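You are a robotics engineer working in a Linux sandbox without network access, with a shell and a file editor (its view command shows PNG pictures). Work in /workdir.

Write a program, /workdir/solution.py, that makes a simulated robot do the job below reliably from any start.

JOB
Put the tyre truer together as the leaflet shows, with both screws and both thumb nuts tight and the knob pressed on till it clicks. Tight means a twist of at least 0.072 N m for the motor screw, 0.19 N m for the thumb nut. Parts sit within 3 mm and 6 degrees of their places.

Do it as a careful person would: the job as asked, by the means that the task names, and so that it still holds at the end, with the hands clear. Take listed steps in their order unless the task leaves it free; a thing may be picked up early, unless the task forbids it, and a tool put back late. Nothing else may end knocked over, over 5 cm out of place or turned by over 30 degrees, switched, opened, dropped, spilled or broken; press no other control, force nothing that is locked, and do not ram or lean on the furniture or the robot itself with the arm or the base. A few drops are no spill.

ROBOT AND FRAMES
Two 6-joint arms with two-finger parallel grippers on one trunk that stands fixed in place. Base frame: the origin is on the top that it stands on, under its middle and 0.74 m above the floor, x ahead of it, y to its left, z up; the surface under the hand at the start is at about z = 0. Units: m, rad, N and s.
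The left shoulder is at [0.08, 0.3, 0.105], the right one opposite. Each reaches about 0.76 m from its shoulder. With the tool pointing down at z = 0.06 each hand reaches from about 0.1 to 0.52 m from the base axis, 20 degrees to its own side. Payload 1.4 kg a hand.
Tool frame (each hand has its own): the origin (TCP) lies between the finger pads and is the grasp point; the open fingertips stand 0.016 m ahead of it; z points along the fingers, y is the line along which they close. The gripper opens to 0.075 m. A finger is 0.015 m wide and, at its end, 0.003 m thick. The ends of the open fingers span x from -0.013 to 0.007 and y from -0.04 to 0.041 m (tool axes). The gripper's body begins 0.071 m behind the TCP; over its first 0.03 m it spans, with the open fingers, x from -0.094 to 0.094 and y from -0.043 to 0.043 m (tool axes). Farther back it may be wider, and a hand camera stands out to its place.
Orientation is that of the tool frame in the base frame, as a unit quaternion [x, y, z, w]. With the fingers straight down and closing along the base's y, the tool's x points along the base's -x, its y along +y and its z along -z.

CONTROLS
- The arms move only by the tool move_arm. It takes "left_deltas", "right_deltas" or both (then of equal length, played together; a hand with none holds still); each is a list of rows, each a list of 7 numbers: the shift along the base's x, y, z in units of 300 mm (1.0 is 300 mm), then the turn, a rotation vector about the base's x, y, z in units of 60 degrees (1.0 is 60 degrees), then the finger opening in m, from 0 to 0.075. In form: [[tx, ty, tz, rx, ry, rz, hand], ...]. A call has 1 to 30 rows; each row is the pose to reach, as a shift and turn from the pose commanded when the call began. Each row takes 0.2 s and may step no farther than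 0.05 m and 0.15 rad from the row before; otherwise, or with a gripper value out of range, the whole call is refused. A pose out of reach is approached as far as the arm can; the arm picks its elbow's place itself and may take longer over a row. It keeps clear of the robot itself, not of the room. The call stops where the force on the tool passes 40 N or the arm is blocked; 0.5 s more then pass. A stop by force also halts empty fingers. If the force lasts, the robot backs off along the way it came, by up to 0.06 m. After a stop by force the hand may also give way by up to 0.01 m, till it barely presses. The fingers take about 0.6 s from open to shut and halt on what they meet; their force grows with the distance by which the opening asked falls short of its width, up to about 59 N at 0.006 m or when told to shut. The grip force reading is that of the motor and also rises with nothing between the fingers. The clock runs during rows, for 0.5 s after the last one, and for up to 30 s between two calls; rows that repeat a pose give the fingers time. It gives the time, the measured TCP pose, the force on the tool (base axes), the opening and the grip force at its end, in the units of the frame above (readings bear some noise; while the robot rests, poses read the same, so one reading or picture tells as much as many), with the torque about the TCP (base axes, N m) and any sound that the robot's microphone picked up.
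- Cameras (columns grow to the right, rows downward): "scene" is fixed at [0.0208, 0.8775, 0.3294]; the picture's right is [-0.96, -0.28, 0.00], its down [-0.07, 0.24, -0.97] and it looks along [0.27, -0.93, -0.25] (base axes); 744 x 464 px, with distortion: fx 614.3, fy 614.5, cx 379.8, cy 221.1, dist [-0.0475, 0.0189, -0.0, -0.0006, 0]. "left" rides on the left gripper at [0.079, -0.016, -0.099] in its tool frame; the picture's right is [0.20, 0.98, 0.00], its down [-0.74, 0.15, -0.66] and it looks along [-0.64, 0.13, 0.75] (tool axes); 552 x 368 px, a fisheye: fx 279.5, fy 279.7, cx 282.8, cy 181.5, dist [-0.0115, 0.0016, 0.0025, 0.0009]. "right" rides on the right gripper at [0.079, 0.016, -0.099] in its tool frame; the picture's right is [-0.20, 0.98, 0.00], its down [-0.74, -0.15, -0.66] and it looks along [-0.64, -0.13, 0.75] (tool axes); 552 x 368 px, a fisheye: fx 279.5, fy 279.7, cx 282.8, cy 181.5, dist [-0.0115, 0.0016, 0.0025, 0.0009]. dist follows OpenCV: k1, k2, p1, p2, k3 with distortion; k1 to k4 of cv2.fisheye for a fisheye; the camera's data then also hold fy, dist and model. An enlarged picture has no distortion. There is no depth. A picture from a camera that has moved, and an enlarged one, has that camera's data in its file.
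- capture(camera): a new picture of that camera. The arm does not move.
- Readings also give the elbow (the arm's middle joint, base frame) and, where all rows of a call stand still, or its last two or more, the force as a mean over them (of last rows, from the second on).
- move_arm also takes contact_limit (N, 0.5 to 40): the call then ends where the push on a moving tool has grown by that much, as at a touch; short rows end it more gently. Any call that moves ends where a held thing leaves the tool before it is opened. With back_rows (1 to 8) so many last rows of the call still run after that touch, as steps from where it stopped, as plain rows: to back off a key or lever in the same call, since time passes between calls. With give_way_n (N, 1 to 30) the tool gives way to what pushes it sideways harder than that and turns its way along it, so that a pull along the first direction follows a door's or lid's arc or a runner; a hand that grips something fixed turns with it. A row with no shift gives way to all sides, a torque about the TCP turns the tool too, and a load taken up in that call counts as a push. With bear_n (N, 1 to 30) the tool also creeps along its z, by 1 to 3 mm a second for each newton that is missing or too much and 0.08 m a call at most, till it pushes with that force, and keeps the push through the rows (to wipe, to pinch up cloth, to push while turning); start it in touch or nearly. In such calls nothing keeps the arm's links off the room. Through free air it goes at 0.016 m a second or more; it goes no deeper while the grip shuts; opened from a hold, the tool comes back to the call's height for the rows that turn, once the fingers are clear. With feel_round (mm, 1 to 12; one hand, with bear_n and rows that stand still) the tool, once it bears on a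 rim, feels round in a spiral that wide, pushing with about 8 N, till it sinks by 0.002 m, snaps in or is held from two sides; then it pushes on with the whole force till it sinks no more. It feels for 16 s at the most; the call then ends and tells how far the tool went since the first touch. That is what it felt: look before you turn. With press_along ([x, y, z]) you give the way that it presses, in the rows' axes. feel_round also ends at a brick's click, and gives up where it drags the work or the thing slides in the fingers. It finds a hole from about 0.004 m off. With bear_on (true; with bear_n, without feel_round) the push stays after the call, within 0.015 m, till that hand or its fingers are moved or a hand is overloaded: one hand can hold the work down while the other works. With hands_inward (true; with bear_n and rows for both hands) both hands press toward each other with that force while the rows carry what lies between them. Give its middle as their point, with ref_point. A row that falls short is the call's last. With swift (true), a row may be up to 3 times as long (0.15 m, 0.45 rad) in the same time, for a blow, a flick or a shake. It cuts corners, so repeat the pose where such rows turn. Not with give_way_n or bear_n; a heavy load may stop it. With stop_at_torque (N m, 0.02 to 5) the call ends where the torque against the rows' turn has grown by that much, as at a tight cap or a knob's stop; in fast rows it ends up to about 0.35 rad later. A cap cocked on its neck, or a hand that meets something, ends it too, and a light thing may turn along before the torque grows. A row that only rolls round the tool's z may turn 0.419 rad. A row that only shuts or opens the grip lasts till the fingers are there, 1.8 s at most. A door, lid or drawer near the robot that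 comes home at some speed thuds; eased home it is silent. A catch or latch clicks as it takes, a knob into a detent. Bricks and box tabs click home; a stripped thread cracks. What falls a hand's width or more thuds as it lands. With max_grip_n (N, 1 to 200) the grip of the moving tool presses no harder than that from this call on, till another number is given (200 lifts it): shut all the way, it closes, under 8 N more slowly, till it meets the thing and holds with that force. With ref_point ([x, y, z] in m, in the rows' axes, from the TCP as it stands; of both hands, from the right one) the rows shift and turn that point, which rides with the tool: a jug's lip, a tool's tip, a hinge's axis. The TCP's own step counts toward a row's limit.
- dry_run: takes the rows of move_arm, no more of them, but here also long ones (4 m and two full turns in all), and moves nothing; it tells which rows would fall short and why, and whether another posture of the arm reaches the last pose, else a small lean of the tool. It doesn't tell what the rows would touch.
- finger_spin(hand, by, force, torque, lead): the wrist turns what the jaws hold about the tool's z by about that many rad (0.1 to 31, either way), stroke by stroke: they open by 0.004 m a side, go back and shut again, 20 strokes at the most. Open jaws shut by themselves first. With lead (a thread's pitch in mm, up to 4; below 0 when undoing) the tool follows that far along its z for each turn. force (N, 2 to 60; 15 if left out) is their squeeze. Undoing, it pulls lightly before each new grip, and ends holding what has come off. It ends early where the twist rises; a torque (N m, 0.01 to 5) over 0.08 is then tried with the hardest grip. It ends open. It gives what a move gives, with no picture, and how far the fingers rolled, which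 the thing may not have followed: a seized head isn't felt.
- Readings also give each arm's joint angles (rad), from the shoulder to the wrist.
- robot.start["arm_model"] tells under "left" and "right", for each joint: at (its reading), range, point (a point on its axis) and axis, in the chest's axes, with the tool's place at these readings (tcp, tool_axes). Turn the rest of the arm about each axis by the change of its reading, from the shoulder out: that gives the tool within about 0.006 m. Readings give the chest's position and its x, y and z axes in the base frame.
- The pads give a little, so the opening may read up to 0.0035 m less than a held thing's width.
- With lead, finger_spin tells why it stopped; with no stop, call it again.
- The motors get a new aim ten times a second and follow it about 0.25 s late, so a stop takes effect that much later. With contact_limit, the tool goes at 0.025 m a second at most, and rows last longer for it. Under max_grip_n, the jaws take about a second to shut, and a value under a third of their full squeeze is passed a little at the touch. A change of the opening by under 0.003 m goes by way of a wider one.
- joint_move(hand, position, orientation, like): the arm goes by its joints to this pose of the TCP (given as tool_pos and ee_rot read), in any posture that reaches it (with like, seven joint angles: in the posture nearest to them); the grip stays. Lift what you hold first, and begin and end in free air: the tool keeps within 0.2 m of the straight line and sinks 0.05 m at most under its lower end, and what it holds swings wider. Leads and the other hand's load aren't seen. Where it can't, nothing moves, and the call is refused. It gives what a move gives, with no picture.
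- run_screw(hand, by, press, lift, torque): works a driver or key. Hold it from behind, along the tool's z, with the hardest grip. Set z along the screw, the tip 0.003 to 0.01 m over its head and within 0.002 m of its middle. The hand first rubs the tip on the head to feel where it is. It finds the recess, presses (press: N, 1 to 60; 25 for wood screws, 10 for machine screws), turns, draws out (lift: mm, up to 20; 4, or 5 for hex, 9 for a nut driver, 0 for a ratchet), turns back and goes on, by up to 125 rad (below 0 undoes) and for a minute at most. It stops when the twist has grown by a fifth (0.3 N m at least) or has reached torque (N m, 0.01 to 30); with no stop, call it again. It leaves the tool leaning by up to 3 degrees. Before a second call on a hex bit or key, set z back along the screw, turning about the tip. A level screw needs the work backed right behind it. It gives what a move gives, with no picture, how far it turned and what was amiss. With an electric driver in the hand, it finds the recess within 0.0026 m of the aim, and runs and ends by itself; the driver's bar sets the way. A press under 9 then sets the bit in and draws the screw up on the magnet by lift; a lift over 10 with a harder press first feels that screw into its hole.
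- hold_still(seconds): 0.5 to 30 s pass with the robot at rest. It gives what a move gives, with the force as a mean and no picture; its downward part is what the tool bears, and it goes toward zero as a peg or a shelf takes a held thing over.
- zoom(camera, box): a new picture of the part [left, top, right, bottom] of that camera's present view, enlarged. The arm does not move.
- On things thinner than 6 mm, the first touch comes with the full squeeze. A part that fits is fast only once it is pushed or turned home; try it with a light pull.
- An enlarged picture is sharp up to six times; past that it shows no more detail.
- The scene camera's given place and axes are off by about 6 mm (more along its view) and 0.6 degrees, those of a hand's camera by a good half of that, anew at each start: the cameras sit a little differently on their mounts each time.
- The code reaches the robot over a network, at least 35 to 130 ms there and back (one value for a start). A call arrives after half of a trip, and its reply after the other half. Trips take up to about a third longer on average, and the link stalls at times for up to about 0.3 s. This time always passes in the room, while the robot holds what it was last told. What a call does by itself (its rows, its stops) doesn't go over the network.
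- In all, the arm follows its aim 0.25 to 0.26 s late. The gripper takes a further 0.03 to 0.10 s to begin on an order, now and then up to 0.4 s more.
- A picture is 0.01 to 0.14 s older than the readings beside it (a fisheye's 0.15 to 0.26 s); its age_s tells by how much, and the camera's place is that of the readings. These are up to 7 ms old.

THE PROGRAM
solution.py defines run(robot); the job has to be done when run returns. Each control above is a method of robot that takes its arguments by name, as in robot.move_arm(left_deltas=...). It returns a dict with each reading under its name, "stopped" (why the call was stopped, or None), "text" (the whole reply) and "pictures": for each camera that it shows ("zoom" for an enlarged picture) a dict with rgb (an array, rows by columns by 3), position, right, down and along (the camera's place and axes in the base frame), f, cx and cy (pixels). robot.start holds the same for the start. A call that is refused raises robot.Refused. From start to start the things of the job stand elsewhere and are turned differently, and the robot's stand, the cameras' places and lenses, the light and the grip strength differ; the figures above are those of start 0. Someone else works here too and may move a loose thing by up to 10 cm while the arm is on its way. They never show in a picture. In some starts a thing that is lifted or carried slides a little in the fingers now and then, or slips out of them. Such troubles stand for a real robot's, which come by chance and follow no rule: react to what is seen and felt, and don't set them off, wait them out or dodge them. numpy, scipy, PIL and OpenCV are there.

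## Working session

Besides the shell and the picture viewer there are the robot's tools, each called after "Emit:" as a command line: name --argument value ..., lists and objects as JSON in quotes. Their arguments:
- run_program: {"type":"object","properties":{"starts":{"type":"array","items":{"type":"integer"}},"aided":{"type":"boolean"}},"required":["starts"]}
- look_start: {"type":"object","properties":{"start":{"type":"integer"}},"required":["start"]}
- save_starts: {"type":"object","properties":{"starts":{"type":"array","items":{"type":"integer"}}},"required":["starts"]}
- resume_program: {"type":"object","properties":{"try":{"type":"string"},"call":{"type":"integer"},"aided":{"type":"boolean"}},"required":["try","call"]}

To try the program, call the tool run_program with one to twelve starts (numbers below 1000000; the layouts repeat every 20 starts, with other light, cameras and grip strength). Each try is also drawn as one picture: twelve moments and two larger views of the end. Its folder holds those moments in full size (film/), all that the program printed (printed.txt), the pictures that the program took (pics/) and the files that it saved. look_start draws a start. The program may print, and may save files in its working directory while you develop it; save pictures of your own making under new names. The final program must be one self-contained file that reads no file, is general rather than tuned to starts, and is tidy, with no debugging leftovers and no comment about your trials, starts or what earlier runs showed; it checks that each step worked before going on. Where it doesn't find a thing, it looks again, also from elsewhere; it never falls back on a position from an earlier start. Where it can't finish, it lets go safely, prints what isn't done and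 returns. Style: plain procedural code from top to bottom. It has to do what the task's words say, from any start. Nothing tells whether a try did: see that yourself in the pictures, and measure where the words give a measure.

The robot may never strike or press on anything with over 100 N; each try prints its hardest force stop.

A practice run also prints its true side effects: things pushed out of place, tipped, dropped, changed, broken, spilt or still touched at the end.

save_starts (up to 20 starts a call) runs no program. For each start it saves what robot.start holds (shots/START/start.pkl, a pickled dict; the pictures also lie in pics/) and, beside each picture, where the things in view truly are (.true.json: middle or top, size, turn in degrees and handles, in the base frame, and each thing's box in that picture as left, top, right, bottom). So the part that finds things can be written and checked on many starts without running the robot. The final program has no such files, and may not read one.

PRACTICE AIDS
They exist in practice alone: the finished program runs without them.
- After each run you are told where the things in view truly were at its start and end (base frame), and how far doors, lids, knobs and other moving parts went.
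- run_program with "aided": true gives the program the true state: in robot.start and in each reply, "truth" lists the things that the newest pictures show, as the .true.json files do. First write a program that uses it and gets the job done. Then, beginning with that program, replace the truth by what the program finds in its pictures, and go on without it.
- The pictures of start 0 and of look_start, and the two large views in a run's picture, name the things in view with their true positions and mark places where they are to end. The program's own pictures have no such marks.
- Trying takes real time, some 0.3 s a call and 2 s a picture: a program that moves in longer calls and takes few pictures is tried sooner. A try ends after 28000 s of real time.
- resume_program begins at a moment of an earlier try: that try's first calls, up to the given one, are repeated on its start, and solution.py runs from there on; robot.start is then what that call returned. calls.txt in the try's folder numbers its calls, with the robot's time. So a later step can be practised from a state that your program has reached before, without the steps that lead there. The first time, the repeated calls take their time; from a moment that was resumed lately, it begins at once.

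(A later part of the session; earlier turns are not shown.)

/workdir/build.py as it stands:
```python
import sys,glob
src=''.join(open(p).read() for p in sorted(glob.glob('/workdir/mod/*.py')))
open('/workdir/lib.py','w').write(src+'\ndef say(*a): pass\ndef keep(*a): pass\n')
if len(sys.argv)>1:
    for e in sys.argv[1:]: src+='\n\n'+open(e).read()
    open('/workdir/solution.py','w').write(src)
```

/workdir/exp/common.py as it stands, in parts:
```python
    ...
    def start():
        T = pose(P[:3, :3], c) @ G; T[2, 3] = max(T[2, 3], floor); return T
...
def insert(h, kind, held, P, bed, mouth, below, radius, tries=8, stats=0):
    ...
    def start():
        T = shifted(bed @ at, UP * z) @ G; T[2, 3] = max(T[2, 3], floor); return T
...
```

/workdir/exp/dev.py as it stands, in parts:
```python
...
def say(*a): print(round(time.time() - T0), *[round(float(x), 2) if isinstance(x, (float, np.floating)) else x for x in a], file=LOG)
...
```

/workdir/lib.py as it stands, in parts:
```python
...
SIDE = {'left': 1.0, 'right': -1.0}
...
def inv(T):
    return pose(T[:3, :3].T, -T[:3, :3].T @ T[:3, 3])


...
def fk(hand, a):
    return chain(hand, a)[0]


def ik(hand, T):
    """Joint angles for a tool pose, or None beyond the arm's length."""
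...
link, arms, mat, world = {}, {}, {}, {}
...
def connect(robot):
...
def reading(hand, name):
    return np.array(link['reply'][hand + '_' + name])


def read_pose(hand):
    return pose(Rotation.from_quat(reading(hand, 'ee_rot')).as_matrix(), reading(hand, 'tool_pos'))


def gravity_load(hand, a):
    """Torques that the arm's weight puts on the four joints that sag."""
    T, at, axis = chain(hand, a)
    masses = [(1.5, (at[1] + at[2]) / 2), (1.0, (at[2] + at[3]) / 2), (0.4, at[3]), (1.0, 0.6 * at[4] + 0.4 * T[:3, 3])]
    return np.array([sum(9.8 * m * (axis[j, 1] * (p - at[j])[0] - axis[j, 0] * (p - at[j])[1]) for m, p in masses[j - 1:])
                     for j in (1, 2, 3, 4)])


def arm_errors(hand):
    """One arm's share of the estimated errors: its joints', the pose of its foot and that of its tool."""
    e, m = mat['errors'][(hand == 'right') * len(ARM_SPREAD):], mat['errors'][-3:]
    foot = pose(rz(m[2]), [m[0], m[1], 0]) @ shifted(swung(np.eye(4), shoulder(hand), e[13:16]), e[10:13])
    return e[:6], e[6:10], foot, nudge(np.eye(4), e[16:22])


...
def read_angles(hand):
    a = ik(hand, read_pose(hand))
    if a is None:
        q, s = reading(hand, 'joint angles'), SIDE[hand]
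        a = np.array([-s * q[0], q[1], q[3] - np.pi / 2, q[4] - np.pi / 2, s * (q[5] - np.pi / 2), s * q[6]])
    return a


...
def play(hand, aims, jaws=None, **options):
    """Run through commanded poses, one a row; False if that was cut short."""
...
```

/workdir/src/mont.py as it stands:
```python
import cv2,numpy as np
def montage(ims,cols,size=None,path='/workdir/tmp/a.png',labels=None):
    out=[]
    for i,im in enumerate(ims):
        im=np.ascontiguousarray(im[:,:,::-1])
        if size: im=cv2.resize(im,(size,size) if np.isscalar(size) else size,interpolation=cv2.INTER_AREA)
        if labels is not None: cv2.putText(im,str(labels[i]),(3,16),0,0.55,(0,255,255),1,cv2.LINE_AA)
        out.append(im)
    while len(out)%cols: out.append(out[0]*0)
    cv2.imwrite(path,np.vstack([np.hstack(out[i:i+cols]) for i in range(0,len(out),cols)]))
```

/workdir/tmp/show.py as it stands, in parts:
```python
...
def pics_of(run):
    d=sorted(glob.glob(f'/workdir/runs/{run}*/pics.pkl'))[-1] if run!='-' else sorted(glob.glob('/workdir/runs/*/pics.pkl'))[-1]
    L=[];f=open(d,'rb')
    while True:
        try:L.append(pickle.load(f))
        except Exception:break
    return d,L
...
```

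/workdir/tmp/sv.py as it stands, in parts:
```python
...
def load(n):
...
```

```bash
cd /workdir; sed -n 231,443p mod/h_work.py; cat exp/dev.py exp/m1.py exp/m2.py; cat tmp/brief.sh tmp/t.py tmp/show.py tmp/seat.py tmp/pl.py
```

```text
        come_down(hand, shifted(tool_at(mouth - dip), seek), dip + 0.007)
        O, pic = study(hand, load)
        rim = shifted(world['bed'] @ at, UP * mouth)
        say('    try', attempt, offset(O, rim) * 1e3, 'F', reading(hand, 'force'))  # dev
        if O[2, 3] < rim[2, 3] - min(0.002, 0.6 * (mouth - release)):
            break
        if O[2, 3] > rim[2, 3] + 0.001 and attempt % 3 == 0:
            arm['lead'][2] = max(arm['lead'][2] - 0.002, -0.006)
        elif O[2, 3] > rim[2, 3] + 0.001:
            ray = O[:3, 3] - pic['T'][:3, 3]
            O = shifted(O, ray * (rim[2, 3] - O[2, 3]) / ray[2])
            load['held'] = load['anchor'] = inv(tool_pose(hand)) @ O
        error = offset(shifted(rim, seek), O)
        arm['lead'] += error * [0.7, 0.7, 0, 0.5, 0.5, 0.5]
    else:
        raise Trouble(f'the {kind} would not go in')
    for press in (0.002, 0.005, 0.009, 0.014):
        goal = arm['aim'].copy()
        goal[2, 3] = command(hand, tool_at(release - press))[2, 3]
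        glide(hand, [goal, goal], step=0.003)
        check_load(hand)
        O, _ = study(hand, load)
        height = (O - world['bed'] @ at)[2, 3]
        say('    pushed', press, height * 1e3, 'F', reading(hand, 'force'))  # dev
        if clicked() if kind == 'knob' else height < release + 0.001 or kind in STROKE:
            break
    glide(hand, [shifted(arm['aim'], UP * (press - 0.002))] * 2)
    let_go(hand, slack)


def height_over_seat(hand, part, at, low, high):
    """Measure how far a part on its pins stands over its seat, at the corner that is farthest off."""
    kind, model = part['kind'], MODEL[part['kind']]
    O = shifted(world['bed'] @ at, UP * (low + high) / 2)
    pics = close_up(hand, kind, O)
    follow_bed(pics, [(model, O)], 2)
    seat, others, gap = world['bed'] @ at, [(assembly(), world['bed'])], middle_of(kind, at)[1] / 25
    O = search_edges(pics[1:], model, [shifted(seat, UP * z) for z in np.arange(low, high, 0.0002)], others, gap)
    free = 0.0 if kind in STROKE else 0.05
    O, share = fit_edges(pics[1:], model, O, [0.0003, 0.0003, 0.003, free, free, free / 5], (1.5, 1, 0.7, 0.5, 0.4)[2 * (free == 0):], others, gap)
    keep(pics[1], 'seat', (MODEL[kind], O))  # dev
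    say('    over seat', offset(O, seat) * 1e3, round(share, 2))  # dev
    if share < 0.4:
        world['started'] = None
        raise Trouble(f'the {kind} is not on its pins')
    part['pose'] = O
    return (apply(O, span(model)) - apply(seat, span(model)))[:, 2].max()


# ---------------------------------------------------------------- turning screws and nuts

# The squeeze (N) for running a part down and the twist (N m) that ends a stroke; then, for drawing it tight,
# the angle of a step, the twist over that of free running that is enough, and how often it has to be felt.
TWIST = {'screw': (55, 0.1, 0.1, 0.09, 3), 'nut': (30, 0.15, 0.025, 0.27, 1)}


def twist(hand):
    return reading(hand, 'wrist_torque')[2]


def draw_tight(hand, aims, enough, times):
    """Turn on step by step with the hardest grip; True once the twist has been high enough so many times."""
    set_jaws(hand, 0, 2, max_grip_n=200)
    for aim in aims:
        if not play(hand, [aim]):
            return False
        say('      snug', reading(hand, 'wrist_torque'), 'F', reading(hand, 'force'), 'gap', reading(hand, 'finger_gap') * 1e3, 'lag', offset(aim, read_pose(hand))[5] * 1e3)  # dev
        times -= twist(hand) > enough
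        if not times:
            return True
    return False


def swing_back(hand, arc, lift):
    """Go back with open jaws, lift over the poses of a stroke, and down to the first of them."""
    back = [command(hand, shifted(T, UP * lift)) for T in arc[::-1]]
    down = [command(hand, shifted(arc[0], UP * lift * u)) for u in ((1, 0.7, 0.4, 0.2, 0, 0) if lift else (0,))]
    for _ in range(3):
        here = int(np.argmin([norm(offset(T, arms[hand]['aim'])[3:]) for T in back]))
        if glide(hand, [back[here], *back[here:], *down]):
            return
    raise Trouble('the arm was stopped on its way')


def tighten(part, at):
    """Turn a screw or a nut down stroke by stroke, and draw it tight."""
    kind = part['kind']
    (opening, lift), height = np.array(STROKE[kind][2:4]) * MM, FIT[kind][1] * MM
    squeeze, ending, step, enough, times = TWIST[kind]
    strokes = plan_strokes(kind, world['bed'] @ at, obstacles(scene(part)))
    if strokes is None:
        raise Trouble(f'no hand can turn the {kind}')
    hand, G, sweep = strokes
    say('strokes', hand, np.degrees(sweep), 'lean', np.arccos(-G[2, 2]), 'yaw', np.degrees(heading(world['bed'] @ at @ G @ pose(FLIP))))  # dev
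    arm, press = arms[hand], 0.001 if kind == 'screw' else 0.003

    def arc(up=0.0, angles=np.linspace(0, sweep, int(sweep / 0.135) + 2)):
        rise = np.clip(height - 0.0015, -0.0005, 0.003) if kind == 'screw' else max(height, 0)
        return [shifted(world['bed'] @ at @ pose(rz(-a)) @ G, UP * (rise + up)) for a in angles]

    hover_over(hand, arc()[0], opening)
    height = height_over_seat(hand, part, at, -0.002, FIT[kind][0] * MM + 0.002)
    line_up(hand, arc(0.012)[0])
    come_down(hand, arc()[0], 0.012)
    usual, heights, free, resisted = arm['lead'].copy(), [], [0.06], False
    while len(heights) < 9 or heights[-9] - height > 0.0003:
        height = height_over_seat(hand, part, at, height - 0.0015, height + 0.001)
        heights.append(height)
        for _ in range(3):
            error = correct(hand, arc()[0], 0.5)
            arm['lead'] = usual + np.clip(arm['lead'] - usual, -0.0025, 0.0025)
            say('    start', error * 1e3, 'lead', arms[hand]['lead'][:3] * 1e3, 'F', reading(hand, 'force'), 'lag', (read_angles(hand) - ik(hand, arm['aim'])) * 1e3)  # dev
            if norm(error[:2]) < 0.003 and -0.002 < error[2] < 0.0025:
                break
            come_down(hand, arc()[0], 0.008)
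            fix(hand)
        low, stalled = height < 0.0018, len(heights) > 2 and heights[-3] - height < 0.0002
        if low and (resisted or stalled):
            aims = [command(hand, T) for T in arc(-press / 2, np.arange(0, sweep, step)[1:30])]
            tight, resisted = draw_tight(hand, aims, np.median(free) + enough, times), False
            say('  snugged', tight, 'height', round(height * 1e3, 2), 'free', np.median(free))  # dev
            if tight:
                set_jaws(hand, opening, 2)
                return
        else:
            aims = [arm['aim']] * 2 + [command(hand, T) for T in arc(-press)[1:]]
            whole = glide(hand, aims + aims[-1:], 0, max_grip_n=squeeze, stop_at_torque=ending if low else 0.3)
            resisted = not whole or twist(hand) > np.median(free) + 0.07
            free += [twist(hand)] * (not resisted)
            say('  stroke', len(heights), 'height', round(height * 1e3, 2), 'twist', reading(hand, 'wrist_torque'), 'F', reading(hand, 'force'), 'gap', reading(hand, 'finger_gap') * 1e3, reading(hand, 'finger_force'), 't', link['reply']['t'])  # dev
        set_jaws(hand, opening, 2)
        swing_back(hand, arc(), lift)
    raise Trouble(f'the {kind} did not get tight')


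# ---------------------------------------------------------------- the job

def carry(part, at):
    """Take a part to its seat, or to a place on the mat where it can be taken better; the hand that put it in, if any."""
    kind = part['kind']
    route = plan(part, world['bed'] @ at)
    if route is None:
        raise Trouble(f'no hand can take the {kind}')
    hand, i, (_, G, opening), (_, H, _), stage = route
    say('PLAN', kind, hand, i, round(route[2][0], 1), round(route[3][0], 1), 'stage', stage is not None and stage[:3, 3] * 1e3, 't', link['reply']['t'])  # dev
    if not take(hand, part, GRASPS[kind][i]['width'], G, opening):
        return None
    load = arms[hand]['load']
    load['held'] = load['anchor'] = load['held'] @ G @ inv(H)
    load['origin'] = tool_pose(hand) @ load['held']
    if stage is not None:
        set_down(hand, stage)
        return None
    put_in(hand, at)
    return hand


def fit(kind, at):
    """One of the leaflet's steps, or what is left to do of it."""
    for _ in range(8):
        part = world['started'] or next((part for part in world['loose'] if part['kind'] == kind), None)
        if part is None:
            raise Trouble(f'no {kind} was found')
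        if world['started']:
            tighten(part, at)
            break
        hand = carry(part, at)
        if hand and kind in STROKE:
            world['started'] = part
        elif hand:
            glide(hand, [shifted(arms[hand]['aim'], UP * 0.012)] * 2)
            height = height_over_seat(hand, part, at, -0.002, FIT[kind][0] * MM + 0.002)
            if clicked() if kind == 'knob' else height < 0.0025:
                break
    else:
        raise Trouble(f'the {kind} could not be seated')
    world.update(started=None, loose=[other for other in world['loose'] if other is not part])
    world['fitted'].append((kind, at))


def free_hands():
    """Put back what the hands hold, and take them out of the way."""
    for hand, arm in arms.items():
        if arm['load']:
            set_down(hand, arm['load']['origin'])
        elif not arm['parked']:
            set_jaws(hand, max(arm['jaws'], reading(hand, 'finger_gap') + 0.004))
    for hand in SIDE:
        park(hand)


def start_afresh():
    """Find everything anew."""
    free_hands()
    pics = [pic for hand in SIDE for pic in tour(hand, VIEWS, 0.17)]
    on_bed = world['started'] and inv(world['bed']) @ world['started']['pose']
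    world.update(bed=None, loose=[world['started']] if world['started'] else [])
    search_all(pics)
    if world['started']:
        world['started']['pose'] = world['bed'] @ on_bed


def do_steps():
    for kind, at in STEPS[len(world['fitted']):]:
        for attempt in range(3):
            try:
                fit(kind, at)
                break
            except Trouble as trouble:
                say('TROUBLE', trouble)  # dev
                if attempt == 2 or 'seated' in str(trouble) or 'tight' in str(trouble): raise  # dev
                start_afresh()
        checkpoint(f'step{len(world["fitted"])}')  # dev
import pickle, time, traceback, os
np.set_printoptions(precision=2, suppress=True, linewidth=200)
LOG = open('log.txt', 'w', buffering=1)
PICF = open('pics.pkl', 'wb')
T0 = time.time()
NP = [0]
def say(*a): print(round(time.time() - T0), *[round(float(x), 2) if isinstance(x, (float, np.floating)) else x for x in a], file=LOG)
def keep(pic, tag, *fits):
    q = {k: v for k, v in pic.items() if k not in ('tone', 'shades', 'rgb')}
    q.update(png=cv2.imencode('.png', pic['rgb'])[1], tag=tag, fits=fits, mount=arms[pic['hand']]['mount'], world=pickle.dumps(world), n=NP[0])
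    pickle.dump(q, PICF); PICF.flush(); LOG.write(f'                                   pic {NP[0]} {tag}\n') if tag in ('lost',) else None; NP[0] += 1
class Counting:
    def __init__(self, robot): self.robot, self.n, self.start, self.Refused = robot, 0, robot.start, robot.Refused
    def __getattr__(self, name):
        def call(**k):
            self.n += 1; return getattr(self.robot, name)(**k)
        return call
def checkpoint(name):
    r = link['robot']; r.n += 0
    link['reply'] = r.hold_still(seconds=0.5)
    pickle.dump(dict(arms=arms, mat=mat, world=world), open(name + '.pkl', 'wb')); say('CHECKPOINT', name, 'call', r.n, 't', link['reply']['t'], 'pic', NP[0], 'cpu', time.process_time())
def restore(robot, path):
    link.update(robot=robot, reply=robot.start); s = pickle.load(open(path, 'rb')); arms.update(s['arms']); mat.update(s['mat']); world.update(s['world'])
def run(robot):
    try: main(Counting(robot))
    except Exception: say(traceback.format_exc())
    say('END t', link['reply']['t'], 'cpu', time.process_time())
def main(robot):
    connect(robot)
    search_all(first_look())
    checkpoint('survey')
    do_steps()
    for hand in SIDE: park(hand)
def main(robot):
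    del STEPS[2:4]
    connect(robot)
    search_all(first_look())
    checkpoint('survey')
    do_steps()
    for hand in SIDE: park(hand)
# usage: brief.sh RUNPREFIX [extra grep -v pattern]
for d in /workdir/runs/$1*; do echo "== $(basename $d)"; grep -E "${2:-TROUBLE|Trouble|Error|GAP|CUT|HEARD crack|HEARD thud|END|PLAN|strokes}" $d/log.txt | grep -v "raise " | cut -c1-${3:-130}; done
from sv import *
def setup(n):
    s=pickle.load(open(f'/workdir/data/sv/state{n}.pkl','rb'));arms.update(s['arms']);mat.update(s['mat'])
    if n in(4,8,13):mat['errors']*=0
    world.update(pickle.load(open(f'/workdir/data/sv/world{n}.pkl','rb')))
setup(14)
part=[p for p in world['loose'] if p['kind']=='block'][0];world['fitted']=STEPS[:8];world['loose']=[part]
near=obstacles(scene(part));seat=world['bed']@STEPS[8][1]
print({k:round(v[0],1) for k,v in options('block',part['pose'],TO_TAKE,0.025,near).items()})
print({k:round(v[0],1) for k,v in options('block',shifted(seat,UP*0.004),[(0.003,0)],0.019,near).items()})
for i in (0,7,14,21,28,35):
    T=shifted(seat,UP*0.004)@GRASPS['block'][i]['poses'][0];print(i,clearance(hand_points(0.0218),T,near),spare('left',T),spare('right',T))
setup(13)
part=[p for p in world['loose'] if p['kind']=='nut'][1];print(part['pose'],np.degrees(tilt(part['pose'])),world['board'][:2,3])
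near=obstacles(scene(part))
for i in range(7):
  for h in SIDE:
    r=[(spare(h,part['pose']@G),*clearance(hand_points(0.035),part['pose']@G,near)) for G in GRASPS['nut'][i]['poses']]
    print(i,h,[(j,round(a,2),round(b*1e3,1),round(c*1e3,1)) for j,(a,b,c) in enumerate(r) if a>0.05 and b>0.0007])
L=load(13);ims=[crop(p,part['pose'][:3,3]+[0,0,.007],0.03,[(MODEL['nut'],part['pose'])],300) for p in best_views(L,part['pose'][:3,3],4)];montage(ims,4)
import sys;sys.path.insert(0,'/workdir');sys.path.insert(0,'/workdir/src')
from lib import *
from mont import montage
import pickle,glob
np.set_printoptions(precision=2, suppress=True, linewidth=200)
def pics_of(run):
    d=sorted(glob.glob(f'/workdir/runs/{run}*/pics.pkl'))[-1] if run!='-' else sorted(glob.glob('/workdir/runs/*/pics.pkl'))[-1]
    L=[];f=open(d,'rb')
    while True:
        try:L.append(pickle.load(f))
        except Exception:break
    return d,L
def opened(p):
    p=dict(p,rgb=cv2.imdecode(p['png'],1));arms.setdefault(p['hand'],{})['mount']=p['mount'];world.update(pickle.loads(p['world']));mat.setdefault('errors',np.zeros(47));return p
def drawn(p,fits=None,bed=True):
    p=opened(p);im=p['rgb'].copy();fits=list(p['fits'] if fits is None else fits)
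    B=[(assembly(),world['bed'])] if world.get('bed') is not None else []
    for j,(m,O) in enumerate(fits+B[:bed]):
        P,_=seen_edges(p,m,O,B if j<len(fits) else fits,0.0008 if j<len(fits) else 0.002)
        for u in project(p,apply(inv(p['T'])@O,P)):cv2.circle(im,(int(round(u[0]*4)),int(round(u[1]*4))),4,(0,255,255) if j<len(fits) else (255,0,255),-1,cv2.LINE_AA,2)
    return im
if __name__=='__main__':
    d,L=pics_of(sys.argv[1]);I=list(range(len(L)))
    if len(sys.argv)>2:I=list(eval(sys.argv[2]))
    print(d,len(L));n=len(I);cols=2 if n<5 else 3 if n<7 else 4 if n<13 else 5 if n<21 else 6
    montage([drawn(L[i]) for i in I],cols,size=min(552,1500//cols),labels=[f"{i%len(L)} {L[i]['tag']}" for i in I])
import sys
sys.argv=[sys.argv[0]]+sys.argv[1:]
from show import *
ims=[];lab=[]
for run in sys.argv[1:]:
    d,L=pics_of('033_start'+run);S=[p for p in L if p['tag']=='seat']
    ims.append(drawn(S[-1]));lab.append(run)
montage(ims,3,size=500,labels=lab)
from sv import *
def info(h,T): 
    a=angles_for(h,T);return f'l{np.degrees(np.arccos(-T[2,2])):.0f}y{np.degrees(heading(T@pose(FLIP))):.0f}'
for n in eval(sys.argv[1]):
    s=pickle.load(open(f'/workdir/data/sv/state{n}.pkl','rb'));arms.update(s['arms']);mat.update(s['mat'])
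    if n in(4,8,13):mat['errors']*=0
    world.update(pickle.load(open(f'/workdir/data/sv/world{n}.pkl','rb')))
    sc=[p for p in world['loose'] if p['kind']=='screw']
    if len(sc)>2:world['loose']=[p for p in world['loose'] if p is not sc[2]]
    if n==4:[p for p in world['loose'] if p['kind']=='block'][0]['pose']=pose(rz(0.5),[0.43,-0.47,0.006])
    t0=time.time();line=f'{n:2d} bed {world["bed"][:2,3]*1e3}'
    for kind,at in STEPS:
        part=[p for p in world['loose'] if p['kind']==kind][0];seat=world['bed']@at;line+=f'\n   {kind}'
        for k in range(3):
            r=plan(part,seat)
            if r is None: line+=f' NONE at {part["pose"][:3,3]}';break
            h,i,take,put,S=r
            line+=f' [{h[0]}{i} {take[0]:.1f} {info(h,part["pose"]@take[1])} -> {put[0]:.1f} {info(h,(seat if S is None else S)@put[1])}]'
            if S is None:break
            part['pose']=S
        world['loose']=[p for p in world['loose'] if p is not part]
        if kind in STROKE:
            r=plan_strokes(kind,seat,obstacles(scene()));line+=f' stroke {r[0]} {info(r[0],seat@r[1])} {np.degrees(r[2]):.0f}' if r else ' NO STROKE'
        world['fitted'].append((kind,at))
    print(line.replace('\n  ',' |' ) if len(sys.argv)>2 else line,f'{time.time()-t0:.0f}s',flush=True)
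```

```bash
cd /workdir; ls runs | tail -15; grep -n -A60 "PLAN screw" runs/033_start27/log.txt | cut -c1-220 | head -150
```

```text
032_start7
032_start8
032_start9
033_start20
033_start21
033_start22
033_start23
033_start24
033_start25
033_start26
033_start27
033_start28
033_start29
033_start30
033_start31
107:421 PLAN screw left 0 1.0 2.0 stage False t 174.3
108-425   travel right z 0.11 to [ 250.   -401.83  170.  ] t 178.8
109-431   travel left z 0.14 to [325.8  288.55  94.5 ] t 184.2
110-436     look screw [-0.41 -0.48 -0.    0.    0.   -0.  ] 0.78 True
111-440     line up [-1.26  2.03 -1.55  2.06  6.6   6.28]
112-450     look screw [ 0.01  0.13 -0.    0.    0.   -0.  ] 0.92 True
113-450     at grasp [-0.14 -0.15 -0.61  0.12  2.5  -1.98]
114-453   gripped screw 7.7 58.9
115-459       in hand [-0.15  0.11  0.16 -3.67 -0.82  0.  ] 0.89
116-475   travel left z 0.13 to [411.26  -9.61  74.38] t 202.1
117-484       in hand [-0.14 -0.03  0.18  0.98 -2.01  0.  ] 0.91
118-485       bed [ 0.19 -0.03 -2.84] 0.62
119-491     line up [-20.89  11.24   7.45  58.84  81.33  -5.05]
120-493 CUT None {'left hand out of reach, approached as far as the arm can': 'row 3 (row 3: joint 4 at its end (1 is at the shoulder); short by 0.005 m and 0.035 rad)'} aim [-0.62  1.02 -1.03  0.    0.04  1.02] read [-0
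121-497     line up [-23.4   12.4   -8.76  64.65  96.71 -10.85]
122-498 CUT None {'left hand out of reach, approached as far as the arm can': 'row 1 (row 1: joint 4 at its end (1 is at the shoulder); short by 0.006 m and 0.035 rad)'} aim [-0.62  1.   -0.97 -0.05  0.04  1.01] read [-0
123-501     line up [-14.13   6.14  -6.66  40.24  61.81  -9.9 ]
124-506       in hand [-0.13 -0.05  0.18  1.17  0.46 -0.  ] 0.9
125-506       bed [ 0.06  0.01 -0.31] 0.53
126-508 CUT None {'left hand out of reach, approached as far as the arm can': 'row 1 (row 1: joint 4 at its end (1 is at the shoulder); short by 0.006 m and 0.035 rad)'} aim [-0.62  0.98 -0.85 -0.13  0.04  1.  ] read [-0
127-515       in hand [-0.09 -0.07  0.17 -1.44 -2.04  0.  ] 0.88
128-515       bed [ 0.12  0.02 -1.1 ] 0.53
129-515     try 0 [  8.17  -1.15  10.52 -16.65 -37.16   8.84] F [ 5.1 -4.8 -1.2]
130-516 CUT None {'left hand out of reach, approached as far as the arm can': 'row 1 (row 1: joint 4 at its end (1 is at the shoulder); short by 0.008 m and 0.052 rad)'} aim [-0.63  0.98 -0.85 -0.12  0.03  1.  ] read [-0
131-522       in hand [-0.07 -0.1   0.06  0.25 -4.24  0.01] 0.88
132-522       bed [0.18 0.03 1.54] 0.56
133-522     try 1 [  0.84   3.64  10.93  -3.43 -20.28   2.39] F [ 3.7 -2.9 -0.6]
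134-524 CUT None {'left hand out of reach, approached as far as the arm can': 'row 1 (row 1: joint 4 at its end (1 is at the shoulder); short by 0.005 m and 0.035 rad)'} aim [-0.65  0.98 -0.89 -0.06  0.02  1.02] read [-0
135-530       in hand [ -2.14   0.11  -0.33   2.43 -97.58   0.28] 0.75
136-530       bed [-0.17 -0.16 -0.56] 0.53
137-530     try 2 [  0.24  11.54  -1.52  36.95 -89.6   -2.71] F [-6.9  5.  -5.5]
138-534 CUT None {'left hand out of reach, approached as far as the arm can': 'row 3 (row 3: joint 4 at its end (1 is at the shoulder); short by 0.007 m and 0.105 rad)'} aim None read [-0.63  0.91 -0.83 -0.14  0.03  1.02
139-541       in hand [  -2.29    0.06   -0.23    8.48 -100.8     0.74] 0.78
140-541       bed [-0.15  0.15  0.91] 0.55
141-541     try 3 [   1.54   10.78    0.01   29.78 -101.21   -2.65] F [-4.3  3.1 -3.9]
142-543 CUT None {'left hand out of reach, approached as far as the arm can': 'row 1 (row 1: joint 4 at its end (1 is at the shoulder); short by 0.012 m and 0.122 rad)'} aim None read [-0.63  0.91 -0.83 -0.15  0.03  1.02
143-548       in hand [  -2.34    0.05   -0.19   10.37 -101.23    0.96] 0.79
144-549       bed [0.1  0.04 0.1 ] 0.54
145-549     try 4 [  1.11  10.25   0.17  24.14 -99.19  -6.82] F [-4.3  3.1 -3. ]
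146-551 CUT None {'left hand out of reach, approached as far as the arm can': 'row 1 (row 1: joint 4 at its end (1 is at the shoulder); short by 0.01 m and 0.105 rad)'} aim None read [-0.63  0.91 -0.82 -0.15  0.03  1.02]
147-556       in hand [  -2.22    0.05   -0.32    6.91 -100.15    0.66] 0.75
148-556       bed [-0.1   0.11 -0.7 ] 0.52
149-556     try 5 [ -0.04  11.99   0.2   32.54 -94.13  -0.6 ] F [-9.1  6.9 -5.2]
150-559 CUT None {'left hand out of reach, approached as far as the arm can': 'row 1 (row 1: joint 4 at its end (1 is at the shoulder); short by 0.012 m and 0.122 rad)'} aim None read [-0.63  0.91 -0.82 -0.15  0.03  1.02
151-565       in hand [ -2.18   0.01  -0.3    6.74 -98.6    0.64] 0.78
152-565       bed [-0.07  0.05  0.1 ] 0.52
153-565     try 6 [ -0.13  11.94   0.23  32.79 -92.89   0.16] F [ 0.7  0.1 -1.7]
154-568 CUT None {'left hand out of reach, approached as far as the arm can': 'row 1 (row 1: joint 4 at its end (1 is at the shoulder); short by 0.015 m and 0.122 rad)'} aim None read [-0.63  0.91 -0.82 -0.14  0.03  1.02
155-574       in hand [ -2.18   0.01  -0.32   4.82 -99.15   0.46] 0.72
156-574       bed [ 0.05 -0.05 -0.04] 0.5
157-574     try 7 [ -0.15  11.91   0.24  33.15 -90.46   0.94] F [ 2.2 -1.5 -0.8]
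158-577 CUT None {'left hand out of reach, approached as far as the arm can': 'row 1 (row 1: joint 4 at its end (1 is at the shoulder); short by 0.012 m and 0.105 rad)'} aim None read [-0.62  0.91 -0.82 -0.14  0.02  1.02
159-584       in hand [  -2.26    0.03   -0.3    10.54 -102.11    1.  ] 0.79
160-585       bed [0.03 0.03 0.44] 0.5
161-585     try 8 [ -0.16  11.63   0.22  22.39 -90.14   2.72] F [-6.4  5.9 -3.9]
162-587 CUT None {'left hand out of reach, approached as far as the arm can': 'row 1 (row 1: joint 4 at its end (1 is at the shoulder); short by 0.015 m and 0.122 rad)'} aim None read [-0.62  0.91 -0.82 -0.14  0.02  1.02
163-595       in hand [  -2.22    0.04   -0.33    8.45 -101.71    0.82] 0.76
164-595       bed [-0.06 -0.02 -0.36] 0.51
165-595     try 9 [ -0.13  11.59   0.18  24.22 -89.65   2.66] F [-0.1  0.8 -2.1]
166-598 CUT None {'left hand out of reach, approached as far as the arm can': 'row 1 (row 1: joint 4 at its end (1 is at the shoulder); short by 0.017 m and 0.122 rad)'} aim None read [-0.62  0.91 -0.83 -0.14  0.02  1.02
167-603       in hand [  -2.29    0.03   -0.3     8.73 -103.66    0.88] 0.74
```

```bash
cd /workdir; python - <<'E'
import pickle
s=pickle.load(open('shots/0/start.pkl','rb'))
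import pprint
pprint.pprint(s['arm_model']['left'])
E
cat runs/033_start27/printed.txt | tail -30; ls runs/033_start27; head -30 runs/033_start27/calls.txt
```

```text
{'at': [0.00681, 0.4372, 0.0, 1.31598, 1.40935, 1.56818, 0.0082],
 'axis': [[0.0, 0.0, -1.0],
          [0.0068, 1.0, 0.0],
          [0.0, 0.0, 0.0],
          [0.0068, 1.0, 0.0],
          [0.0068, 1.0, 0.0],
          [0.9998, -0.0068, -0.0209],
          [0.0209, 0.0025, 0.9998]],
 'point': [[0.06, 0.3, -0.0409],
           [0.08, 0.2998, 0.0],
           [0.08, 0.2998, 0.0],
           [0.1918, 0.2991, 0.2392],
           [0.4436, 0.2974, 0.2538],
           [0.4816, 0.2971, 0.179],
           [0.4413, 0.2973, 0.1445]],
 'range': [[-2.58309, 3.01942],
           [-1.53589, 2.05949],
           [0.0, 0.0],
           [0.03491, 3.05433],
           [-1.53589, 1.53589],
           [0.03491, 3.10669],
           [-2.05949, 2.05949]],
 'slides': [False, False, False, False, False, False, False],
 'tcp': [0.3946, 0.2969, 0.0144],
 'tool_axes': [[-0.9998, -0.0013, 0.0209],
               [-0.0014, 1.0, -0.0025],
               [-0.0209, -0.0025, -0.9998]]}
calls.txt
film
film.png
log.txt
pics
pics.pkl
printed.txt
solution.py
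step1.pkl
step2.pkl
survey.pkl
1 1.6 s move_arm
2 3.0 s move_arm
3 4.9 s move_arm
4 5.0 s zoom
5 5.2 s zoom
6 7.4 s move_arm
7 7.5 s zoom
8 10.5 s move_arm
9 10.7 s zoom
10 12.3 s move_arm
11 12.4 s zoom
12 12.5 s zoom
13 14.7 s move_arm
14 14.8 s zoom
15 21.4 s move_arm
16 23.4 s move_arm
17 23.5 s zoom
18 25.3 s move_arm
19 25.4 s zoom
20 25.5 s zoom
21 27.8 s move_arm
22 27.9 s zoom
23 29.9 s move_arm
24 30.0 s zoom
25 32.9 s move_arm
26 33.0 s zoom
27 33.1 s zoom
28 35.8 s move_arm
29 35.8 s zoom
30 39.1 s move_arm
```

```bash
cd /workdir; grep CUT runs/033_start27/log.txt | head -6 | sed 's/.*aim/aim/' ; cd tmp; cat sv.py; python - <<'E'
import sys,pickle;sys.path.insert(0,'/workdir')
from lib import *
np.set_printoptions(precision=3, suppress=True, linewidth=200)
for n in range(20,32):
    s=pickle.load(open(f'/workdir/runs/033_start{n}/step2.pkl','rb')) if n!=0 else None
    arms.update(s['arms']);mat.update(s['mat']);world.update(s['world'])
    for h in SIDE:
        b,sag,foot,tool=arm_errors(h)
        a=np.array([-0.62,1.0,-0.9,-0.1,0,1.0])
        A=np.array([f['angles'] for f in mat['fixes'] if f['hand']==h])
        print(n,h,b,sag,gravity_load(h,a),'max a3 read',A[:,3].max())
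E
```

```text
aim [-0.62  1.02 -1.03  0.    0.04  1.02] read [-0.62  0.99 -1.   -0.18  0.03  1.03]
aim [-0.62  1.   -0.97 -0.05  0.04  1.01] read [-0.62  0.97 -0.95 -0.16  0.03  1.03]
aim [-0.62  0.98 -0.85 -0.13  0.04  1.  ] read [-0.62  0.95 -0.9  -0.16  0.03  1.02]
aim [-0.63  0.98 -0.85 -0.12  0.03  1.  ] read [-0.62  0.93 -0.87 -0.15  0.03  1.02]
aim [-0.65  0.98 -0.89 -0.06  0.02  1.02] read [-0.63  0.92 -0.83 -0.15  0.03  1.02]
aim None read [-0.63  0.91 -0.83 -0.14  0.03  1.02]
import sys;sys.path.insert(0,'/workdir');sys.path.insert(0,'/workdir/src')
from lib import *
import lib,pickle,json,time
from mont import montage
np.set_printoptions(precision=2, suppress=True, linewidth=200)
def load(n):
    L=pickle.load(open(f'/workdir/data/sv/{n}.pkl','rb'));s=pickle.load(open(f'/workdir/data/sv/state{n}.pkl','rb'))
    arms.update(s['arms']);mat.update(s['mat'])
    for h in SIDE:
        d=np.median([t[0] for t in arms[h]['tips']],0);arms[h]['mount']=shifted(arms[h]['mount'],-d)
    F=finger_solids(OPEN)
    for p in L:
        p['fingers']=F
    world.update(board=pose(p=[*board_centre(L),MAT_Z]),bed=None,fitted=[],loose=[])
    return L
NAMES = {'truer motor': 'motor', 'wheel spindle': 'spindle', 'spindle clamp': 'clamp', 'abrasive block': 'block', 'motor screw': 'screw', 'thumb nut': 'nut', 'speed knob': 'knob', 'truer bed': 'bed','stubby screwdriver':'driver'}
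def truth(n):
    T=json.load(open(f'/workdir/shots/{n}/pics/000_scene.true.json'))['things']
    b=np.array([t for t in T if t['name']=='truer work board'][0]['centre'][:2])
    sh=world['board'][:2,3]-b
    out=[]
    for t in T:
        if t['name'] in NAMES:
            k=NAMES[t['name']];R=rz(np.radians(t['yaw']+(90 if k=='bed' else 0)));c=np.array(t['centre'][:2]+[t['foot_top_z'][0]])+np.r_[sh,0]
            out.append((k,pose(R,c+R@{'motor':[0.0046,0.0188,0],'block':[0,-0.002,0]}.get(k,[0,0,0])),t['tilt']))
    return out,b+sh,sh
PAL=np.array([(0,140,60),(200,160,110),(230,230,230),(40,40,40),(140,130,0),(255,255,0),(255,120,0),(220,0,0),(255,0,255),(0,0,160)],np.uint8)
def crop(p,c,r,fits=(),size=300):
    q=apply(inv(p['T']),c);uv=project(p,q);s=size/(2*r*p['f']/q[2]);o=uv-size/2/s
    im=cv2.warpAffine(p['rgb'],np.array([[s,0,-s*o[0]],[0,s,-s*o[1]]],float),(size,size),flags=cv2.INTER_CUBIC)
    for m,O in fits:
        P,_=seen_edges(p,m,O,(),r/25)
        for u in (project(p,apply(inv(p['T'])@O,P))-o)*s:cv2.circle(im,(int(u[0]),int(u[1])),1,(0,255,255),-1)
    return im
20 left [-0.029 -0.008  0.008 -0.062  0.05  -0.033] [ 0.001 -0.002  0.01   0.011] [11.415  4.557 -0.093  0.145] max a3 read -0.062091338919267325
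20 right [-0.017 -0.001 -0.006 -0.02   0.021  0.049] [0.001 0.001 0.009 0.001] [11.415  4.557 -0.093  0.145] max a3 read -0.06906884251311718
21 left [ 0.013  0.     0.006  0.012 -0.055  0.021] [ 0.001  0.001  0.011 -0.002] [11.415  4.557 -0.093  0.145] max a3 read -0.06586245840589372
21 right [ 0.005  0.003 -0.004  0.005 -0.004 -0.01 ] [0.001 0.003 0.009 0.004] [11.415  4.557 -0.093  0.145] max a3 read -0.06349602627221534
22 left [ 0.036 -0.005  0.013  0.004 -0.03  -0.037] [0.001 0.001 0.007 0.007] [11.415  4.557 -0.093  0.145] max a3 read -0.06863118894950443
22 right [ 0.024 -0.002 -0.011 -0.052  0.031 -0.033] [ 0.001 -0.001  0.009 -0.001] [11.415  4.557 -0.093  0.145] max a3 read -0.07388309279970004
23 left [ 0.016 -0.007  0.008  0.012  0.002 -0.034] [0.001 0.001 0.007 0.012] [11.415  4.557 -0.093  0.145] max a3 read -0.06911926864680218
23 right [ 0.019 -0.013 -0.001 -0.025  0.006 -0.083] [ 0.001 -0.     0.007  0.004] [11.415  4.557 -0.093  0.145] max a3 read -0.06574118570899748
24 left [-0.035 -0.006 -0.006 -0.021  0.005  0.013] [ 0.001  0.002  0.005 -0.001] [11.415  4.557 -0.093  0.145] max a3 read -0.06122160594457385
24 right [-0.043 -0.     0.006  0.072  0.034 -0.026] [0.001 0.001 0.013 0.011] [11.415  4.557 -0.093  0.145] max a3 read -0.08209353216132101
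25 left [ 0.022  0.002  0.008  0.037  0.003 -0.018] [ 0.001 -0.     0.01   0.007] [11.415  4.557 -0.093  0.145] max a3 read -0.06719997339085794
25 right [ 0.03  -0.    -0.004 -0.025 -0.005  0.029] [ 0.001 -0.001  0.003  0.004] [11.415  4.557 -0.093  0.145] max a3 read -0.05965850886177504
26 left [ 0.006 -0.004  0.014  0.036 -0.02  -0.021] [ 0.001 -0.003  0.017  0.011] [11.415  4.557 -0.093  0.145] max a3 read -0.07338485863099442
26 right [ 0.001 -0.009 -0.002  0.027  0.021 -0.042] [ 0.001  0.002  0.011 -0.003] [11.415  4.557 -0.093  0.145] max a3 read -0.05919077439340381
27 left [ 0.019 -0.002  0.     0.068 -0.039 -0.137] [ 0.001  0.003  0.014 -0.005] [11.415  4.557 -0.093  0.145] max a3 read -0.0692300775716177
27 right [ 0.018 -0.009  0.008  0.028 -0.019 -0.108] [0.001 0.001 0.004 0.027] [11.415  4.557 -0.093  0.145] max a3 read -0.07476505132539807
28 left [ 0.038 -0.001  0.003  0.032  0.04  -0.015] [0.001 0.002 0.008 0.007] [11.415  4.557 -0.093  0.145] max a3 read -0.07633441587123464
28 right [ 0.058 -0.003 -0.011 -0.097  0.006 -0.031] [ 0.001 -0.002  0.005  0.02 ] [11.415  4.557 -0.093  0.145] max a3 read -0.06588911357605187
29 left [ 0.002 -0.011  0.017  0.009  0.022  0.143] [ 0.001 -0.001  0.008  0.018] [11.415  4.557 -0.093  0.145] max a3 read -0.06537230310175682
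29 right [ 0.008  0.002  0.001 -0.012  0.006 -0.007] [0.001 0.002 0.006 0.006] [11.415  4.557 -0.093  0.145] max a3 read -0.06879146147401846
30 left [-0.005 -0.005 -0.007  0.025  0.012 -0.061] [0.001 0.002 0.01  0.006] [11.415  4.557 -0.093  0.145] max a3 read -0.0682316042867746
30 right [-0.003 -0.001 -0.004  0.023  0.022  0.025] [ 0.001  0.002  0.012 -0.006] [11.415  4.557 -0.093  0.145] max a3 read -0.06265712627808462
31 left [ 0.007 -0.002 -0.002  0.02   0.017  0.032] [0.001 0.002 0.008 0.008] [11.415  4.557 -0.093  0.145] max a3 read -0.06378547593195838
31 right [ 0.019 -0.01   0.003 -0.02  -0.021  0.031] [ 0.001  0.002  0.004 -0.   ] [11.415  4.557 -0.093  0.145] max a3 read -0.0716691322192039
```

```bash
cd /workdir; ls runs/033_start27/film; grep -c . runs/033_start27/calls.txt; cd tmp; python - <<'E'
from show import *
d,L=pics_of('033_start27')
for i,p in enumerate(L):
    if i>30 and i<60: print(i,p['tag'],p['hand'],(p['T']@inv(p['mount']))[:3,3]*1e3)
E
```

```text
00_0s.png
01_21s.png
02_33s.png
03_57s.png
04_74s.png
05_90s.png
06_110s.png
07_122s.png
08_150s.png
09_179s.png
10_202s.png
11_231s.png
219
31 look right [190.85  44.68  44.12]
32 look right [190.02  44.78  43.42]
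33 hand right [190.03  44.21  41.39]
34 hand right [378.02 -13.67  90.8 ]
35 hand right [382.56 -14.09  77.16]
36 hand right [381.61 -15.06  64.26]
37 hand right [381.32 -15.17  64.07]
38 hand right [381.3  -15.24  63.96]
39 hand right [381.06 -15.44  64.07]
40 hand right [381.07 -15.48  63.87]
41 seat right [380.46 -15.86  75.61]
42 look left [327.2  290.07  97.36]
43 look left [325.54 288.34  31.11]
44 hand left [324.81 288.45  29.43]
45 hand left [422.42 -13.76  76.42]
46 hand left [425.06 -15.74  61.9 ]
47 hand left [418.77 -10.51  61.05]
48 hand left [412.13  -5.91  61.37]
49 hand left [403.73  -2.44  59.65]
50 hand left [404.51  -2.91  61.22]
51 hand left [404.22  -3.24  61.46]
52 hand left [403.19  -1.61  61.38]
53 hand left [403.06  -1.58  61.41]
54 hand left [403.17  -1.61  61.43]
55 hand left [403.31  -1.69  61.49]
56 hand left [403.28  -1.75  61.42]
57 hand left [403.31  -1.74  61.4 ]
58 hand left [403.17  -1.51  61.14]
59 hand left [403.28  -1.38  61.35]
```

```bash
cd /workdir/tmp; python show.py 033_start27 '[45,46,47,48]'; python - <<'E'
import cv2
a=cv2.imread('/workdir/runs/033_start27/film/10_202s.png');b=cv2.imread('/workdir/runs/033_start27/film/11_231s.png');print(a.shape)
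import numpy as np
cv2.imwrite('b.png',np.hstack([a,b]))
E
```

```text
/workdir/runs/033_start27/pics.pkl 65
(400, 640, 3)
```

View /workdir/tmp/a.png

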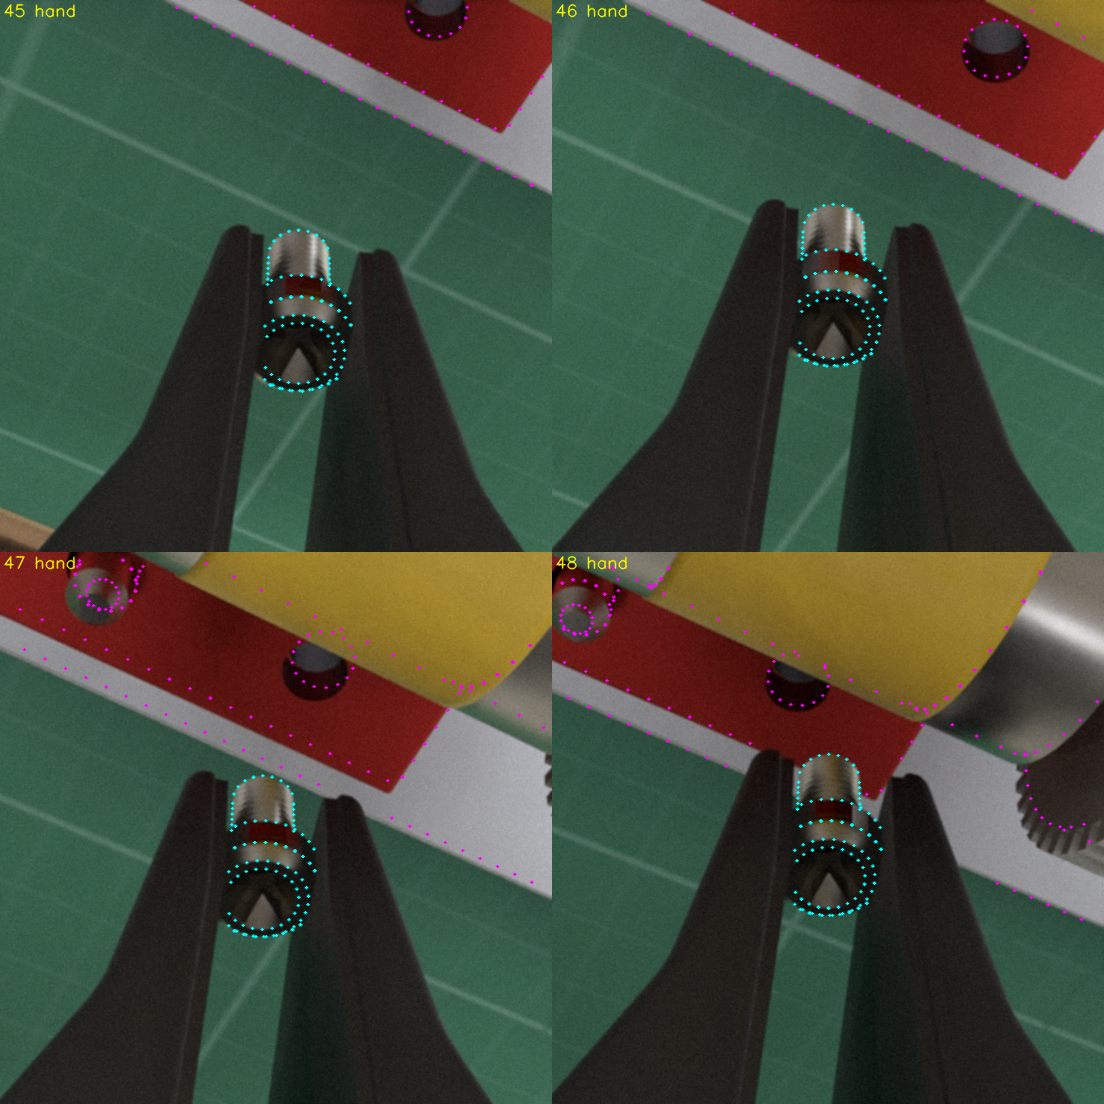

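View /workdir/tmp/b.png

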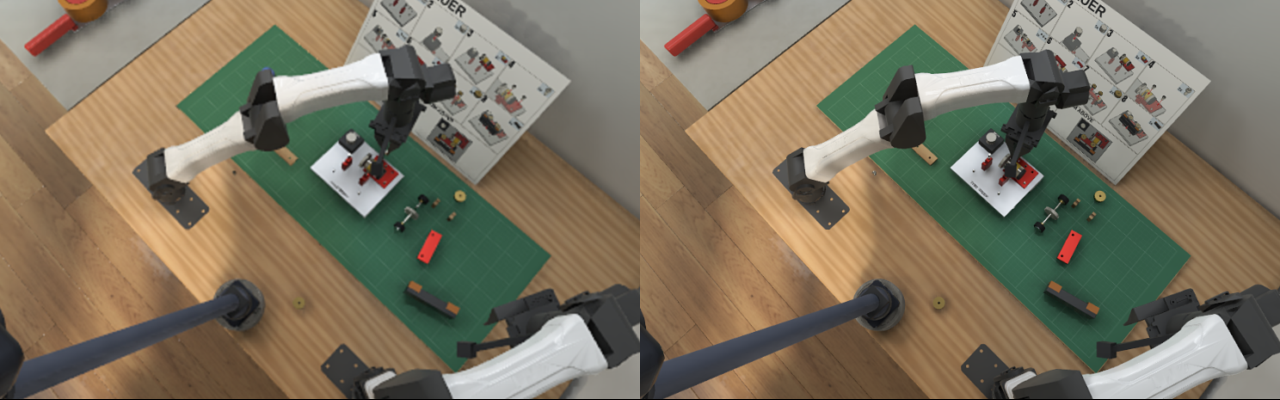

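```bash
cd /workdir; cat > exp/j4.py <<'E'
def main(robot):
    connect(robot); h='left'
    def go(b):
        a=ik(h,arms[h]['aim']); n=int(np.abs(np.array(b)-a).max()/0.05)+1
        ok=play(h,[fk(h,c) for c in np.linspace(a,b,n+1)[1:]]+[fk(h,np.array(b))]*2)
        q=reading(h,'joint angles')
        say(np.array(b),'ik',read_angles(h).round(3).tolist(),'q',np.array([-q[0],q[1],q[3]-np.pi/2,q[4]-np.pi/2,q[5]-np.pi/2,q[6]]).round(3).tolist(),'F',reading(h,'force'),'z',read_pose(h)[2,3]*1e3,ok)
    say(robot.start['arm_model'][h]['range'])
    go([-0.1,0.5,-0.45,-0.3,0,0]); go([-0.62,0.6,-0.6,-0.3,0,0])
    for a5 in (0,1.02,-1.0,0.6,0.8,1.3):
        go([-0.62,0.7,-0.7,-0.3,0,a5])
        go([-0.62,0.7,-0.7,-0.09,0,a5])
        go([-0.62,0.95,-0.97,-0.09,0,a5])
        go([-0.62,0.95,-0.97,-0.3,0,a5])
    go([-0.62,0.7,-0.7,-0.09,0,0])
    for a5 in np.arange(0,2,0.2): go([-0.62,0.7,-0.7,-0.09,0,a5])
E
python build.py exp/dev.py exp/j4.py
```

```text
(no output)
```

Emit:
run_program --starts '[27]'

```text
start 27: the program ran to its end; ended at 96 s after 39 calls; force stops 0; side effects: none; picture: runs/034_start27/film.png
truly, at the start (base frame, m): truer motor middle [0.203, 0.075, 0.027], turned 62.0 degrees; wheel spindle middle [0.39, -0.128, 0.021], turned 2.0 degrees; spindle clamp middle [0.36, -0.2, 0.016], turned 14.0 degrees; abrasive block middle [0.277, -0.273, 0.025], turned -76.0 degrees; motor screw middle [0.344, 0.305, 0.014], turned -151.0 degrees; thumb nut middle [0.495, -0.176, 0.013], turned 21.0 degrees; thumb nut middle [0.087, -0.083, 0.007], turned 23.0 degrees; speed knob middle [0.441, 0.171, 0.014], turned 5.0 degrees; stubby screwdriver middle [0.387, 0.317, 0.054], turned 66.0 degrees; truer bed middle [0.378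, 0.025, 0.043], turned -90.0 degrees; truer work board middle [0.37, 0.025, 0.02], turned -90.0 degrees; truer leaflet middle [0.642, 0.025, 0.133], turned -90.0 degrees
truly, at the end (base frame, m): truer motor middle [0.203, 0.075, 0.027], turned 62.0 degrees; wheel spindle middle [0.39, -0.128, 0.021], turned 2.0 degrees; spindle clamp middle [0.36, -0.2, 0.016], turned 14.0 degrees; abrasive block middle [0.277, -0.273, 0.025], turned -76.0 degrees; motor screw middle [0.344, 0.305, 0.014], turned -151.0 degrees; thumb nut middle [0.495, -0.176, 0.013], turned 21.0 degrees; thumb nut middle [0.087, -0.083, 0.007], turned 23.0 degrees; speed knob middle [0.441, 0.171, 0.014], turned 5.0 degrees; truer bed middle [0.378, 0.025, 0.043], turned -90.0 degrees; truer work board middle [0.37, 0.025, 0.02], turned -90.0 degrees; truer leaflet middle [0.642, 0.025, 0.133], turned -90.0 degrees; stubby screwdriver middle [0.387, 0.317, 0.054], turned 66.0 degrees
```

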